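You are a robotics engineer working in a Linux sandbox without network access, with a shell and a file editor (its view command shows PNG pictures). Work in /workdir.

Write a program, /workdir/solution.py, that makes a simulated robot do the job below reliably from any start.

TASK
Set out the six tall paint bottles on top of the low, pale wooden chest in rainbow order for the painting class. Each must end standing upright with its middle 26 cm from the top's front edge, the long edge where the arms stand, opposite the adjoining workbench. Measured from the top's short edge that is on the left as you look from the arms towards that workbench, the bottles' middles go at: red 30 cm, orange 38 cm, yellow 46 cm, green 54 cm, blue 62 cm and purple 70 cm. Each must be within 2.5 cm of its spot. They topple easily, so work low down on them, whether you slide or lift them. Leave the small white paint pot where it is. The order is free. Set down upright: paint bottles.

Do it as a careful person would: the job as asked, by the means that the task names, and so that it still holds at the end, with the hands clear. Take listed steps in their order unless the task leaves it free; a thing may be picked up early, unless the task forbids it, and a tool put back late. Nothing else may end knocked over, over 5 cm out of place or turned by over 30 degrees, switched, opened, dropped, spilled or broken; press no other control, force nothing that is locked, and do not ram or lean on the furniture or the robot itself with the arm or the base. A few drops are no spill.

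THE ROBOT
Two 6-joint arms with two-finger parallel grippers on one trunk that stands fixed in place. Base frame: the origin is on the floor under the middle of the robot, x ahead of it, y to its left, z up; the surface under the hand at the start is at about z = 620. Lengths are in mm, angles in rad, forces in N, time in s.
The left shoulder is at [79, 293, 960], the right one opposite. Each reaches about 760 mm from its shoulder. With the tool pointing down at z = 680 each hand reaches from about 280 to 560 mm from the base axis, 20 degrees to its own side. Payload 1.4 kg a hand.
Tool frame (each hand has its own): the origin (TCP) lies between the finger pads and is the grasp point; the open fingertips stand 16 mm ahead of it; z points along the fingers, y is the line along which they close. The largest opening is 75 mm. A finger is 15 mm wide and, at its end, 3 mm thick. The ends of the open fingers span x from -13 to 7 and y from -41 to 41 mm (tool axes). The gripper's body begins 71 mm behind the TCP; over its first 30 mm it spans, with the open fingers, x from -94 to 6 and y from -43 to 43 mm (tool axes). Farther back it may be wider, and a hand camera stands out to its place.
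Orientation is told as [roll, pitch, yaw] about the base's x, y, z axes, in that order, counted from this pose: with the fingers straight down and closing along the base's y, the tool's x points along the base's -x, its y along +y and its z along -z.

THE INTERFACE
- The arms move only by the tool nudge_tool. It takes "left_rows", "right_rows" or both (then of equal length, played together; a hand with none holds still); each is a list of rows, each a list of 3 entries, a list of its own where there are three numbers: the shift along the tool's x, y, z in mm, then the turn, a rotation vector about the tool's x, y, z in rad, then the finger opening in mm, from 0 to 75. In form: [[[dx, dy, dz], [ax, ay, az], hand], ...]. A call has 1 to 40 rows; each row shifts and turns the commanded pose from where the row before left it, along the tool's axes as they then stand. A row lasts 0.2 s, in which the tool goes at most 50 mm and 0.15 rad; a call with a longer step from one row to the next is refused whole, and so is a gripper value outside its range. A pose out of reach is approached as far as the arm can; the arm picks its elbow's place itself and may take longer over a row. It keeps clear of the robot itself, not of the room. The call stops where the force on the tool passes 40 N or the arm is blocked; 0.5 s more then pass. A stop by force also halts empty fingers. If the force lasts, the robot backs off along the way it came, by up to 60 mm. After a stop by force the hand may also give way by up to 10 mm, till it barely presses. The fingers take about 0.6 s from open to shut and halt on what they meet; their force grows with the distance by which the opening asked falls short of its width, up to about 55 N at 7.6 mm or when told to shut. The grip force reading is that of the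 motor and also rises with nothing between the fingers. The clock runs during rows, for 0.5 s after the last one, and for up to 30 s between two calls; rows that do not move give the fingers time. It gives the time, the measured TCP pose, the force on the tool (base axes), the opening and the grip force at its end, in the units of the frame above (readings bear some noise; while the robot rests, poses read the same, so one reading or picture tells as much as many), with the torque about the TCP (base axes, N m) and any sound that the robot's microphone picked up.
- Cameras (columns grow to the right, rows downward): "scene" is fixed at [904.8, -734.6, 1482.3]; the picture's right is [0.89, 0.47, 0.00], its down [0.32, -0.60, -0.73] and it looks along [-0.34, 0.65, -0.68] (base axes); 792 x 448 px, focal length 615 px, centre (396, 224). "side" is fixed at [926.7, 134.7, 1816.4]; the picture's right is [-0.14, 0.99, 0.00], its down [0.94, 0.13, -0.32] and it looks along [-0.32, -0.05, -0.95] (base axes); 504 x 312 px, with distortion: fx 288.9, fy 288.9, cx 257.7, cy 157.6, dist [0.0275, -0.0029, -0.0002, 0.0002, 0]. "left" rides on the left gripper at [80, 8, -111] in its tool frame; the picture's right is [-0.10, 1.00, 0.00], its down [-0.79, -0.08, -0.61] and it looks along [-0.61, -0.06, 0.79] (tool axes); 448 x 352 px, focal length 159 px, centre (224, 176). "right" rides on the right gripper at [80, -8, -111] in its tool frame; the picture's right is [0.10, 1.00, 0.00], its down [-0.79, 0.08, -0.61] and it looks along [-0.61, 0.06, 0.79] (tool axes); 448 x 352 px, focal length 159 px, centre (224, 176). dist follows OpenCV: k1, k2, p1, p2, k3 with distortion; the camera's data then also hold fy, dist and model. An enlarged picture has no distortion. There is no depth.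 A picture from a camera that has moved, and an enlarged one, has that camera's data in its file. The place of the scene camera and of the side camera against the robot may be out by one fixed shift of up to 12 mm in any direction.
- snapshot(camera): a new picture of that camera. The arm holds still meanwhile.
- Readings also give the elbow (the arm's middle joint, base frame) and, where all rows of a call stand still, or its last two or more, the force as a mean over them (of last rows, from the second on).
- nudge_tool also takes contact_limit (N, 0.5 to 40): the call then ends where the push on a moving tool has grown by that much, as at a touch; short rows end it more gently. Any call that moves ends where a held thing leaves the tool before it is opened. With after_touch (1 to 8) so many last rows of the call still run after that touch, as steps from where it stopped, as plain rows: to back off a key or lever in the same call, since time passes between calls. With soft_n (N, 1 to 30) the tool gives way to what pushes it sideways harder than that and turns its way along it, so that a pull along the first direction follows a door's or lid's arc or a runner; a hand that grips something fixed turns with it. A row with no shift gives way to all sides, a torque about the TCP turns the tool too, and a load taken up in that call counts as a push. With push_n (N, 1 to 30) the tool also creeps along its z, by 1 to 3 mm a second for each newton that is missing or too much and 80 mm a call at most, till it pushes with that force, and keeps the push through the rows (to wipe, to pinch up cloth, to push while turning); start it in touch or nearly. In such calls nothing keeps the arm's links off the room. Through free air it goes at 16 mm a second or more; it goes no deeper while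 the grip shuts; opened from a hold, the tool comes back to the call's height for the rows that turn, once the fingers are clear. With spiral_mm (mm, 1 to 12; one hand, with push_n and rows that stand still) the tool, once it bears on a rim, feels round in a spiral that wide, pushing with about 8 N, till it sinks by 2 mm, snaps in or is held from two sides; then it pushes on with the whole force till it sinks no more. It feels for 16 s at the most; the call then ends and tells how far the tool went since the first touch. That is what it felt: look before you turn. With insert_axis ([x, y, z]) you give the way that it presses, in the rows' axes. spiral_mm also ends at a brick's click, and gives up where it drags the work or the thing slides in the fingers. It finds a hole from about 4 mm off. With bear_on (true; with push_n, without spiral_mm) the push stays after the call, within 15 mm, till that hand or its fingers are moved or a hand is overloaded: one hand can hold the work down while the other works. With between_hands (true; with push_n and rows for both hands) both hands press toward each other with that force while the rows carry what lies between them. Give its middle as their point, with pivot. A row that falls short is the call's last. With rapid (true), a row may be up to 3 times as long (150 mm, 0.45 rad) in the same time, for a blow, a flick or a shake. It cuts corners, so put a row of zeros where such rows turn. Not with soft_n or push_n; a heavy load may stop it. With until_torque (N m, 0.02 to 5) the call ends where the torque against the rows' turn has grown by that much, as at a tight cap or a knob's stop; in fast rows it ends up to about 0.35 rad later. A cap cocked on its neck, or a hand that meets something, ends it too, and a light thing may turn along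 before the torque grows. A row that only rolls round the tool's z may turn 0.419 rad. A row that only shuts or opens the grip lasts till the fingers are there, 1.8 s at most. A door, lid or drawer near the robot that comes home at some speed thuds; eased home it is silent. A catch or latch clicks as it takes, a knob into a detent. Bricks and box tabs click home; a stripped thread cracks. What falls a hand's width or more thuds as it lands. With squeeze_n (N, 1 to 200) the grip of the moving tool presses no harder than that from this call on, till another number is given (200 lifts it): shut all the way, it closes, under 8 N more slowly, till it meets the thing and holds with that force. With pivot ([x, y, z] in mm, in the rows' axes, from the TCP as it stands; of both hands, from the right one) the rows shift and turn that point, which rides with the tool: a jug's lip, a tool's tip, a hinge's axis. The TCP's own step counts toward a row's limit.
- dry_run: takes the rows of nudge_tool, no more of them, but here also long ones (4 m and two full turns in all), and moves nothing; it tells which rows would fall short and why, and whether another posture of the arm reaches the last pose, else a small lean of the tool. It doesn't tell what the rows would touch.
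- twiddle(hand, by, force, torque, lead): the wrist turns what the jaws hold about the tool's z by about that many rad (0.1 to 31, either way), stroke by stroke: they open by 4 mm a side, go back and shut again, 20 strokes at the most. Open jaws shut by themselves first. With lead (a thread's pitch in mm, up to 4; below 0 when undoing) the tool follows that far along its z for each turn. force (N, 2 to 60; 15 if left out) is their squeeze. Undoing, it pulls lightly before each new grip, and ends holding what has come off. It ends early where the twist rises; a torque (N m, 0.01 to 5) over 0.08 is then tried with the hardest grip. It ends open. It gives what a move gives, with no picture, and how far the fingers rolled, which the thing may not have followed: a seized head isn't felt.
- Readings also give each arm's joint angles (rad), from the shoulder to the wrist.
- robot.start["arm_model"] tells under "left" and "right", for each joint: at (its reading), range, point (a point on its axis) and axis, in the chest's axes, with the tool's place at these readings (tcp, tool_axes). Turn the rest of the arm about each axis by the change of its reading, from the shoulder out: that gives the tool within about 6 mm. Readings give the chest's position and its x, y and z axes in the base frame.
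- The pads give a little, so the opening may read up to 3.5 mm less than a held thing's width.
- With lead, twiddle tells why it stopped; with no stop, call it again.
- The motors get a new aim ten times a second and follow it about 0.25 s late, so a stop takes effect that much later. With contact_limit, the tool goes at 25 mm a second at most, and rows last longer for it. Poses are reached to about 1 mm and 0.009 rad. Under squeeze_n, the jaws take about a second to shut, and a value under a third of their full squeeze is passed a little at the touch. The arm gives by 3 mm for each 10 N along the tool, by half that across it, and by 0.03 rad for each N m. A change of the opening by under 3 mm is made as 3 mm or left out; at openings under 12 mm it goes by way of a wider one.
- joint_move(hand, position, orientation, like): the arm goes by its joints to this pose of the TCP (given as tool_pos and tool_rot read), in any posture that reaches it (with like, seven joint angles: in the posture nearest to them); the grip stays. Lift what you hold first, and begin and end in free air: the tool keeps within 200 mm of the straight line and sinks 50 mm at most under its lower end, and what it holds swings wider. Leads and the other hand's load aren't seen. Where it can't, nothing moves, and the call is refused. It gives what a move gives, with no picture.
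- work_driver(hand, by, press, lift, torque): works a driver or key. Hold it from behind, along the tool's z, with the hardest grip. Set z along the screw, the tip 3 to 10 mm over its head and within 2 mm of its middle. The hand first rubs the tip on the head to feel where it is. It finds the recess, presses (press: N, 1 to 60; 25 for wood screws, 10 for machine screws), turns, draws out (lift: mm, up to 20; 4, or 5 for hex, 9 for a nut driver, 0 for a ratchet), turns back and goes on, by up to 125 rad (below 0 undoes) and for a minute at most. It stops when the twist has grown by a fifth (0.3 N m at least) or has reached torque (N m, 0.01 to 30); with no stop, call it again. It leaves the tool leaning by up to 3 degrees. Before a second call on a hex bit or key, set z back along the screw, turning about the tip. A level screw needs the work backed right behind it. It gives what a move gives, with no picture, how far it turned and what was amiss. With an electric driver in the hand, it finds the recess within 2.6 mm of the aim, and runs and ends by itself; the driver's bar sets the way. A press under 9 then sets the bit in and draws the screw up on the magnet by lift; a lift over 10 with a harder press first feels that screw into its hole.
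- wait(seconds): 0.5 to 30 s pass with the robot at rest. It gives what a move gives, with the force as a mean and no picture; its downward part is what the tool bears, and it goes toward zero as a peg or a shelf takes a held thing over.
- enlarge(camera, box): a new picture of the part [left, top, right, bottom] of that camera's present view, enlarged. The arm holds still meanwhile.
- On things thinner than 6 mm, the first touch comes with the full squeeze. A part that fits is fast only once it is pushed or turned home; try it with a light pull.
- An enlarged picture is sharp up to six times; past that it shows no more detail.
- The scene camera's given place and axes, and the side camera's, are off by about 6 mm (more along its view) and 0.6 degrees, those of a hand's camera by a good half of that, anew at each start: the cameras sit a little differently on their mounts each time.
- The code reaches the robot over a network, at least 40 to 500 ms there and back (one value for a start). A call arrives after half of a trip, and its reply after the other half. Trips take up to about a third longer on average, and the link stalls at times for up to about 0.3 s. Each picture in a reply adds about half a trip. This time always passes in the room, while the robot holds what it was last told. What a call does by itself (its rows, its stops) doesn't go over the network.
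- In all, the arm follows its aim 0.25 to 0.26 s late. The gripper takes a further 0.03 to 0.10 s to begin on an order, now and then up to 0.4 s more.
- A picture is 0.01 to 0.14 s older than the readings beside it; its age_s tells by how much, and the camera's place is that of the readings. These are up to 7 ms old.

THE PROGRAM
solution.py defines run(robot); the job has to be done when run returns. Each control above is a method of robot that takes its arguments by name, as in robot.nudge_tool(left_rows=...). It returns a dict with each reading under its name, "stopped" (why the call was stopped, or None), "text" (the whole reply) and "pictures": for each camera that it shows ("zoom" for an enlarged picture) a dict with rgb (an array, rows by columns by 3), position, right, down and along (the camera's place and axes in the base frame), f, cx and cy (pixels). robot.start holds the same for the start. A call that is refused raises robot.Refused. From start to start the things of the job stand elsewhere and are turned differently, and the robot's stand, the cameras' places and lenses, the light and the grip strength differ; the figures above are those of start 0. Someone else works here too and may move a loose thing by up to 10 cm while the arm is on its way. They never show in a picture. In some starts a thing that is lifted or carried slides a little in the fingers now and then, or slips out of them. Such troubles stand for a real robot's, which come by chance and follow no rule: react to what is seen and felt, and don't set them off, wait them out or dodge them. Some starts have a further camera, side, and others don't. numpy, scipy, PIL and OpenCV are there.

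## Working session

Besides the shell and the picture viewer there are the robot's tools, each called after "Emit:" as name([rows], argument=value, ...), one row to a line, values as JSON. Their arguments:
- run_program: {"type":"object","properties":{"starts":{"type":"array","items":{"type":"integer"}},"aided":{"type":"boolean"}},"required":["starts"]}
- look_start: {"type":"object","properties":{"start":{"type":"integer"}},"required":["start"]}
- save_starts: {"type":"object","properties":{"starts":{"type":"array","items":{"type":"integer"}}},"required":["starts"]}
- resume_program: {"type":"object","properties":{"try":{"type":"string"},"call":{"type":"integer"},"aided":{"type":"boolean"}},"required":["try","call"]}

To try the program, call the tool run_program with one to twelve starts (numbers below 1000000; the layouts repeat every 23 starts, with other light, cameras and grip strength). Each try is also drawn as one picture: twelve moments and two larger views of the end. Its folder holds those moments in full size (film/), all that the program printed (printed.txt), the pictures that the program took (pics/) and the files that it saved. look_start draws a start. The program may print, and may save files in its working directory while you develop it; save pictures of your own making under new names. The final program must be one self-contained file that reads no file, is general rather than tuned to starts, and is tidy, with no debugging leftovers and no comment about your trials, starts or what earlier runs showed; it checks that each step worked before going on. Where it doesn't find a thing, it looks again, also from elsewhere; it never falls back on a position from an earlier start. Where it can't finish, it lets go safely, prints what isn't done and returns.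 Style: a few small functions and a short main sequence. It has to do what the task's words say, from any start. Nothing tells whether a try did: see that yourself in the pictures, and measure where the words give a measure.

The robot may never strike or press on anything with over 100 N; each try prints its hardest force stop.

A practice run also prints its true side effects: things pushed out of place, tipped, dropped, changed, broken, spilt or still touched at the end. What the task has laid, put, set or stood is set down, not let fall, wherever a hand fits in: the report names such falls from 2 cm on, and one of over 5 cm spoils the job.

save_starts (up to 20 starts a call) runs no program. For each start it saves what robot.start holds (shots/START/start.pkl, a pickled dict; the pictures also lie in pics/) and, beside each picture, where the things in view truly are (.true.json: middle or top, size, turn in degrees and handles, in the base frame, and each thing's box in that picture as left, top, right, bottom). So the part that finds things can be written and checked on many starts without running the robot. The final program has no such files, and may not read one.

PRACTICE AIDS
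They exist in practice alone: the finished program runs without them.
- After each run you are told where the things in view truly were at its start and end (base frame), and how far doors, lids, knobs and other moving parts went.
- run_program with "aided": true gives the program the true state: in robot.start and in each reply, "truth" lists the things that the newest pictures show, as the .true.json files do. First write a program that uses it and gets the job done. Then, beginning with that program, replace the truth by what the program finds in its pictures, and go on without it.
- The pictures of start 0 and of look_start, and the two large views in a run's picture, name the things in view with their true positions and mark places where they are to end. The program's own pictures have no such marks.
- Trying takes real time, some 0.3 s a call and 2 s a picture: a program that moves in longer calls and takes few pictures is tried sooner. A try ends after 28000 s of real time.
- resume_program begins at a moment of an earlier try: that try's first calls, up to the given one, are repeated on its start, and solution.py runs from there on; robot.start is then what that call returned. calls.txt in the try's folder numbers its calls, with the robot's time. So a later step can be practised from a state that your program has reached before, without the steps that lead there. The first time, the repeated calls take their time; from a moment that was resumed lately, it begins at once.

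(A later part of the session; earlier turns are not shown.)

View /workdir/runs/020_start3002/film.png

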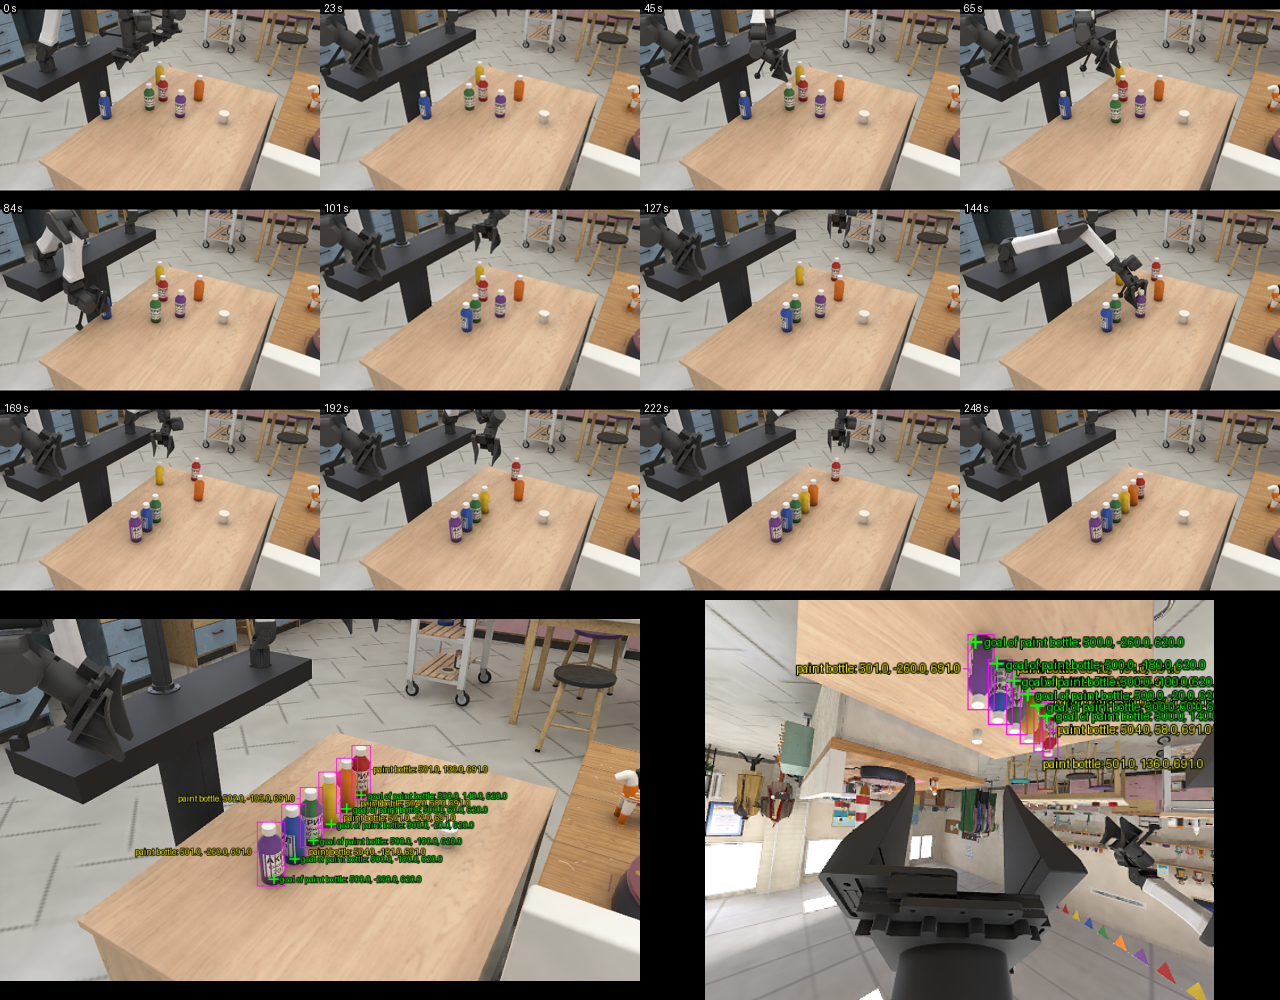

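Emit:
run_program(starts=[3012,3013,3014,3015,3016,3017,3018,3019,3020,3021,3022])

```text
start 3012: the program ran to its end; ended at 194 s after 152 calls; force stops 0; side effects: none; picture: runs/021_start3012/film.png
truly, at the start (base frame, mm): paint bottle middle [540.0, -147.0, 691.0], turned -121.0 degrees; plan chest top top [650.0, -10.0, 620.0], turned -90.0 degrees; paint bottle middle [731.0, -86.0, 691.0], turned -45.0 degrees; paint bottle middle [457.0, -34.0, 691.0], turned 107.0 degrees; paint bottle middle [390.0, -295.0, 691.0], turned 4.0 degrees; paint bottle middle [455.0, -383.0, 691.0], turned -62.0 degrees; paint bottle middle [704.0, -242.0, 691.0], turned 0.0 degrees; top plan chest drawer middle [581.0, -10.0, 532.0], slid to 0.0 (shut 0.0, open 613.0)
truly, at the end (base frame, mm): paint bottle middle [555.0, 184.0, 691.0], turned -99.0 degrees; plan chest top top [650.0, -10.0, 620.0], turned -90.0 degrees; paint bottle middle [553.0, 99.0, 691.0], turned 0.0 degrees; paint bottle middle [557.0, 30.0, 691.0], turned 106.0 degrees; paint bottle middle [555.0, -54.0, 691.0], turned 101.0 degrees; paint bottle middle [554.0, -131.0, 691.0], turned -63.0 degrees; paint bottle middle [555.0, -216.0, 691.0], turned 21.0 degrees
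truly, parts that move: top plan chest drawer slides from 0 (shut) to 613 (open) mm: 0 at the start, 0 to 0 on the way, 0 at the end; second plan chest drawer slides from 0 (shut) to 613 (open) mm: 0 at the start, 0 to 0 on the way, 0 at the end; third plan chest drawer slides from 0 (shut) to 613 (open) mm: 0 at the start, 0 to 0 on the way, 0 at the end

start 3013: the program ran to its end; ended at 261 s after 154 calls; force stops 0; side effects: none; picture: runs/021_start3013/film.png
truly, at the start (base frame, mm): paint bottle middle [363.0, 83.0, 691.0], turned -101.0 degrees; plan chest top top [600.0, 40.0, 620.0], turned -90.0 degrees; paint bottle middle [670.0, 234.0, 691.0], turned -79.0 degrees; paint bottle middle [390.0, 242.0, 691.0], turned -165.0 degrees; paint bottle middle [324.0, -25.0, 691.0], turned 161.0 degrees; paint bottle middle [471.0, -192.0, 691.0], turned -146.0 degrees; paint bottle middle [592.0, -20.0, 691.0], turned -151.0 degrees; top plan chest drawer middle [531.0, 40.0, 532.0], slid to 0.0 (shut 0.0, open 613.0)
truly, at the end (base frame, mm): paint bottle middle [503.0, 238.0, 691.0], turned -116.0 degrees; plan chest top top [600.0, 40.0, 620.0], turned -90.0 degrees; paint bottle middle [506.0, 161.0, 691.0], turned -64.0 degrees; paint bottle middle [502.0, 79.0, 691.0], turned -150.0 degrees; paint bottle middle [501.0, 0.0, 691.0], turned -88.0 degrees; paint bottle middle [505.0, -81.0, 691.0], turned -146.0 degrees; paint bottle middle [503.0, -162.0, 691.0], turned -57.0 degrees
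truly, parts that move: top plan chest drawer slides from 0 (shut) to 613 (open) mm: 0 at the start, 0 to 0 on the way, 0 at the end; second plan chest drawer slides from 0 (shut) to 613 (open) mm: 0 at the start, 0 to 0 on the way, 0 at the end; third plan chest drawer slides from 0 (shut) to 613 (open) mm: 0 at the start, 0 to 0 on the way, 0 at the end

start 3014: the program ran to its end; ended at 193 s after 154 calls; force stops 0; side effects: none; picture: runs/021_start3014/film.png
truly, at the start (base frame, mm): paint bottle middle [342.0, 156.0, 691.0], turned -68.0 degrees; plan chest top top [600.0, -60.0, 620.0], turned -90.0 degrees; paint bottle middle [626.0, 200.0, 691.0], turned -129.0 degrees; paint bottle middle [325.0, 243.0, 691.0], turned 105.0 degrees; paint bottle middle [388.0, -79.0, 691.0], turned -157.0 degrees; paint bottle middle [424.0, -222.0, 691.0], turned 109.0 degrees; paint bottle middle [597.0, 88.0, 691.0], turned 74.0 degrees; top plan chest drawer middle [531.0, -60.0, 532.0], slid to 0.0 (shut 0.0, open 613.0)
truly, at the end (base frame, mm): paint bottle middle [504.0, 136.0, 691.0], turned -67.0 degrees; plan chest top top [600.0, -60.0, 620.0], turned -90.0 degrees; paint bottle middle [503.0, 59.0, 691.0], turned -129.0 degrees; paint bottle middle [504.0, -20.0, 691.0], turned 105.0 degrees; paint bottle middle [506.0, -107.0, 691.0], turned -45.0 degrees; paint bottle middle [506.0, -182.0, 691.0], turned 109.0 degrees; paint bottle middle [505.0, -259.0, 691.0], turned 142.0 degrees
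truly, parts that move: top plan chest drawer slides from 0 (shut) to 613 (open) mm: 0 at the start, 0 to 0 on the way, 0 at the end; second plan chest drawer slides from 0 (shut) to 613 (open) mm: 0 at the start, 0 to 0 on the way, 0 at the end; third plan chest drawer slides from 0 (shut) to 613 (open) mm: 0 at the start, 0 to 0 on the way, 0 at the end; fourth plan chest drawer slides from 0 (shut) to 613 (open) mm: 0 at the start, 0 to 0 on the way, 0 at the end

start 3015: the program ran to its end; ended at 209 s after 154 calls; force stops 0; side effects: none; picture: runs/021_start3015/film.png
truly, at the start (base frame, mm): paint bottle middle [398.0, -143.0, 691.0], turned -48.0 degrees; plan chest top top [600.0, -10.0, 620.0], turned -90.0 degrees; paint bottle middle [583.0, -58.0, 691.0], turned 66.0 degrees; paint bottle middle [415.0, -24.0, 691.0], turned 7.0 degrees; paint bottle middle [405.0, -272.0, 691.0], turned -65.0 degrees; paint bottle middle [369.0, -456.0, 691.0], turned -138.0 degrees; paint bottle middle [554.0, -271.0, 691.0], turned -35.0 degrees; top plan chest drawer middle [531.0, -10.0, 532.0], slid to 0.0 (shut 0.0, open 613.0)
truly, at the end (base frame, mm): paint bottle middle [500.0, 190.0, 691.0], turned -123.0 degrees; plan chest top top [600.0, -10.0, 620.0], turned -90.0 degrees; paint bottle middle [510.0, 108.0, 691.0], turned 95.0 degrees; paint bottle middle [500.0, 30.0, 691.0], turned 22.0 degrees; paint bottle middle [496.0, -49.0, 691.0], turned -13.0 degrees; paint bottle middle [504.0, -129.0, 691.0], turned -117.0 degrees; paint bottle middle [501.0, -211.0, 691.0], turned -36.0 degrees
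truly, parts that move: top plan chest drawer slides from 0 (shut) to 613 (open) mm: 0 at the start, 0 to 0 on the way, 0 at the end

start 3016: the program ran to its end; ended at 204 s after 152 calls; force stops 0; side effects: none; picture: runs/021_start3016/film.png
truly, at the start (base frame, mm): paint bottle middle [287.0, 192.0, 691.0], turned -99.0 degrees; plan chest top top [600.0, -10.0, 620.0], turned -90.0 degrees; paint bottle middle [641.0, 305.0, 691.0], turned 89.0 degrees; paint bottle middle [376.0, 328.0, 691.0], turned -171.0 degrees; paint bottle middle [365.0, 155.0, 691.0], turned 104.0 degrees; paint bottle middle [365.0, -59.0, 691.0], turned 59.0 degrees; paint bottle middle [602.0, -35.0, 691.0], turned 121.0 degrees; paint pot middle [780.0, 183.0, 646.0], turned 180.0 degrees; top plan chest drawer middle [531.0, -10.0, 532.0], slid to 0.0 (shut 0.0, open 613.0)
truly, at the end (base frame, mm): paint bottle middle [505.0, 190.0, 691.0], turned -98.0 degrees; plan chest top top [600.0, -10.0, 620.0], turned -90.0 degrees; paint bottle middle [505.0, 109.0, 691.0], turned 82.0 degrees; paint bottle middle [505.0, 28.0, 691.0], turned -177.0 degrees; paint bottle middle [498.0, -51.0, 691.0], turned 67.0 degrees; paint bottle middle [506.0, -126.0, 691.0], turned 58.0 degrees; paint bottle middle [502.0, -204.0, 691.0], turned 116.0 degrees
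truly, parts that move: top plan chest drawer slides from 0 (shut) to 613 (open) mm: 0 at the start, 0 to 0 on the way, 0 at the end; second plan chest drawer slides from 0 (shut) to 613 (open) mm: 0 at the start, 0 to 0 on the way, 0 at the end; third plan chest drawer slides from 0 (shut) to 613 (open) mm: 0 at the start, 0 to 0 on the way, 0 at the end

start 3017: the program ran to its end; ended at 189 s after 152 calls; force stops 0; side effects: none; picture: runs/021_start3017/film.png
truly, at the start (base frame, mm): paint bottle middle [497.0, 135.0, 691.0], turned 77.0 degrees; plan chest top top [650.0, 40.0, 620.0], turned -90.0 degrees; paint bottle middle [684.0, 159.0, 691.0], turned 90.0 degrees; paint bottle middle [472.0, 270.0, 691.0], turned 3.0 degrees; paint bottle middle [362.0, 34.0, 691.0], turned -157.0 degrees; paint bottle middle [397.0, -140.0, 691.0], turned -7.0 degrees; paint bottle middle [698.0, -78.0, 691.0], turned -129.0 degrees; top plan chest drawer middle [581.0, 40.0, 532.0], slid to 0.0 (shut 0.0, open 613.0)
truly, at the end (base frame, mm): paint bottle middle [550.0, 241.0, 691.0], turned 137.0 degrees; plan chest top top [650.0, 40.0, 620.0], turned -90.0 degrees; paint bottle middle [547.0, 161.0, 691.0], turned 112.0 degrees; paint bottle middle [552.0, 85.0, 691.0], turned 91.0 degrees; paint bottle middle [549.0, -2.0, 691.0], turned -165.0 degrees; paint bottle middle [554.0, -81.0, 691.0], turned -7.0 degrees; paint bottle middle [552.0, -163.0, 691.0], turned -122.0 degrees
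truly, parts that move: top plan chest drawer slides from 0 (shut) to 613 (open) mm: 0 at the start, 0 to 0 on the way, 0 at the end; second plan chest drawer slides from 0 (shut) to 613 (open) mm: 0 at the start, 0 to 0 on the way, 0 at the end; third plan chest drawer slides from 0 (shut) to 613 (open) mm: 0 at the start, 0 to 0 on the way, 0 at the end; fourth plan chest drawer slides from 0 (shut) to 613 (open) mm: 0 at the start, 0 to 0 on the way, 0 at the end

start 3018: the program ran to its end; ended at 242 s after 151 calls; force stops 0; side effects: none; picture: runs/021_start3018/film.png
truly, at the start (base frame, mm): paint bottle middle [465.0, -50.0, 691.0], turned -17.0 degrees; plan chest top top [600.0, -60.0, 620.0], turned -90.0 degrees; paint bottle middle [698.0, -34.0, 691.0], turned -120.0 degrees; paint bottle middle [413.0, 50.0, 691.0], turned -49.0 degrees; paint bottle middle [310.0, -237.0, 691.0], turned 171.0 degrees; paint bottle middle [447.0, -416.0, 691.0], turned 157.0 degrees; paint bottle middle [589.0, -347.0, 691.0], turned -65.0 degrees; top plan chest drawer middle [531.0, -60.0, 532.0], slid to 0.0 (shut 0.0, open 613.0)
truly, at the end (base frame, mm): paint bottle middle [507.0, 138.0, 691.0], turned -68.0 degrees; plan chest top top [600.0, -60.0, 620.0], turned -90.0 degrees; paint bottle middle [503.0, 54.0, 691.0], turned -68.0 degrees; paint bottle middle [503.0, -20.0, 691.0], turned -11.0 degrees; paint bottle middle [503.0, -99.0, 691.0], turned 179.0 degrees; paint bottle middle [502.0, -179.0, 691.0], turned 179.0 degrees; paint bottle middle [502.0, -262.0, 691.0], turned -58.0 degrees
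truly, parts that move: top plan chest drawer slides from 0 (shut) to 613 (open) mm: 0 at the start, 0 to 0 on the way, 0 at the end; second plan chest drawer slides from 0 (shut) to 613 (open) mm: 0 at the start, 0 to 0 on the way, 0 at the end

start 3019: the program ran to its end; ended at 200 s after 152 calls; force stops 0; side effects: none; picture: runs/021_start3019/film.png
truly, at the start (base frame, mm): paint bottle middle [510.0, 37.0, 691.0], turned 69.0 degrees; plan chest top top [600.0, -60.0, 620.0], turned -90.0 degrees; paint bottle middle [620.0, 100.0, 691.0], turned 150.0 degrees; paint bottle middle [418.0, 180.0, 691.0], turned 125.0 degrees; paint bottle middle [313.0, 7.0, 691.0], turned 157.0 degrees; paint bottle middle [308.0, -178.0, 691.0], turned -169.0 degrees; paint bottle middle [621.0, -59.0, 691.0], turned -128.0 degrees; top plan chest drawer middle [531.0, -60.0, 532.0], slid to 0.0 (shut 0.0, open 613.0)
truly, at the end (base frame, mm): paint bottle middle [501.0, 132.0, 691.0], turned 82.0 degrees; plan chest top top [600.0, -60.0, 620.0], turned -90.0 degrees; paint bottle middle [505.0, 61.0, 691.0], turned 164.0 degrees; paint bottle middle [501.0, -17.0, 691.0], turned -145.0 degrees; paint bottle middle [502.0, -96.0, 691.0], turned 135.0 degrees; paint bottle middle [502.0, -179.0, 691.0], turned -170.0 degrees; paint bottle middle [498.0, -258.0, 691.0], turned -136.0 degrees
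truly, parts that move: top plan chest drawer slides from 0 (shut) to 613 (open) mm: 0 at the start, 0 to 0 on the way, 0 at the end; second plan chest drawer slides from 0 (shut) to 613 (open) mm: 0 at the start, 0 to 0 on the way, 0 at the end

start 3020: the program ran to its end; ended at 217 s after 151 calls; force stops 0; side effects: none; picture: runs/021_start3020/film.png
truly, at the start (base frame, mm): paint bottle middle [436.0, 0.0, 691.0], turned 93.0 degrees; plan chest top top [600.0, -10.0, 620.0], turned -90.0 degrees; paint bottle middle [685.0, 150.0, 691.0], turned -126.0 degrees; paint bottle middle [353.0, 216.0, 691.0], turned -163.0 degrees; paint bottle middle [487.0, -158.0, 691.0], turned -75.0 degrees; paint bottle middle [346.0, -283.0, 691.0], turned -152.0 degrees; paint bottle middle [638.0, -185.0, 691.0], turned 90.0 degrees; top plan chest drawer middle [531.0, -10.0, 532.0], slid to 0.0 (shut 0.0, open 613.0)
truly, at the end (base frame, mm): paint bottle middle [501.0, 191.0, 691.0], turned 92.0 degrees; plan chest top top [600.0, -10.0, 620.0], turned -90.0 degrees; paint bottle middle [505.0, 113.0, 691.0], turned -104.0 degrees; paint bottle middle [501.0, 29.0, 691.0], turned -164.0 degrees; paint bottle middle [507.0, -54.0, 691.0], turned -76.0 degrees; paint bottle middle [505.0, -130.0, 691.0], turned -153.0 degrees; paint bottle middle [505.0, -212.0, 691.0], turned 89.0 degrees
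truly, parts that move: top plan chest drawer slides from 0 (shut) to 613 (open) mm: 0 at the start, 0 to 0 on the way, 0 at the end

start 3021: the program ran to its end; ended at 256 s after 153 calls; force stops 0; side effects: none; picture: runs/021_start3021/film.png
truly, at the start (base frame, mm): paint bottle middle [328.0, 148.0, 691.0], turned 4.0 degrees; plan chest top top [600.0, -10.0, 620.0], turned -90.0 degrees; paint bottle middle [568.0, 247.0, 691.0], turned -9.0 degrees; paint bottle middle [402.0, 302.0, 691.0], turned -124.0 degrees; paint bottle middle [271.0, -20.0, 691.0], turned 165.0 degrees; paint bottle middle [377.0, -200.0, 691.0], turned 97.0 degrees; paint bottle middle [617.0, 41.0, 691.0], turned -18.0 degrees
truly, at the end (base frame, mm): paint bottle middle [502.0, 185.0, 691.0], turned 2.0 degrees; plan chest top top [600.0, -10.0, 620.0], turned -90.0 degrees; paint bottle middle [502.0, 107.0, 691.0], turned 127.0 degrees; paint bottle middle [501.0, 25.0, 691.0], turned -13.0 degrees; paint bottle middle [501.0, -55.0, 691.0], turned -69.0 degrees; paint bottle middle [504.0, -132.0, 691.0], turned 96.0 degrees; paint bottle middle [502.0, -209.0, 691.0], turned -10.0 degrees
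truly, parts that move: top plan chest drawer slides from 0 (shut) to 613 (open) mm: 0 at the start, 0 to 0 on the way, 0 at the end; second plan chest drawer slides from 0 (shut) to 613 (open) mm: 0 at the start, 0 to 0 on the way, 0 at the end

start 3022: the program ran to its end; ended at 192 s after 152 calls; force stops 0; side effects: none; picture: runs/021_start3022/film.png
truly, at the start (base frame, mm): paint bottle middle [376.0, 85.0, 691.0], turned 21.0 degrees; plan chest top top [600.0, -10.0, 620.0], turned -90.0 degrees; paint bottle middle [669.0, 226.0, 691.0], turned -148.0 degrees; paint bottle middle [341.0, 177.0, 691.0], turned 59.0 degrees; paint bottle middle [435.0, -77.0, 691.0], turned -40.0 degrees; paint bottle middle [443.0, -253.0, 691.0], turned 37.0 degrees; paint bottle middle [737.0, -119.0, 691.0], turned -87.0 degrees; top plan chest drawer middle [531.0, -10.0, 532.0], slid to 0.0 (shut 0.0, open 613.0)
truly, at the end (base frame, mm): paint bottle middle [498.0, 189.0, 691.0], turned 20.0 degrees; plan chest top top [600.0, -10.0, 620.0], turned -90.0 degrees; paint bottle middle [500.0, 113.0, 691.0], turned -149.0 degrees; paint bottle middle [502.0, 25.0, 691.0], turned 96.0 degrees; paint bottle middle [506.0, -50.0, 691.0], turned -40.0 degrees; paint bottle middle [504.0, -130.0, 691.0], turned 36.0 degrees; paint bottle middle [501.0, -212.0, 691.0], turned -51.0 degrees
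truly, parts that move: top plan chest drawer slides from 0 (shut) to 613 (open) mm: 0 at the start, 0 to 0 on the way, 0 at the end; second plan chest drawer slides from 0 (shut) to 613 (open) mm: 0 at the start, 0 to 0 on the way, 0 at the end; third plan chest drawer slides from 0 (shut) to 613 (open) mm: 0 at the start, 0 to 0 on the way, 0 at the end
```

```bash
cd /workdir && cmp solution.py final_v1.py && echo "identical to tested build" && python3 -m py_compile solution.py && wc -l solution.py && grep -nE "open\(|pickle|truth|imwrite|\.save\(|np\.load" solution.py; ls runs | tail -25
```

```text
identical to tested build
872 solution.py
016_start251
016_start252
020_start3000
020_start3001
020_start3002
020_start3003
020_start3004
020_start3005
020_start3006
020_start3007
020_start3008
020_start3009
020_start3010
020_start3011
021_start3012
021_start3013
021_start3014
021_start3015
021_start3016
021_start3017
021_start3018
021_start3019
021_start3020
021_start3021
021_start3022
```

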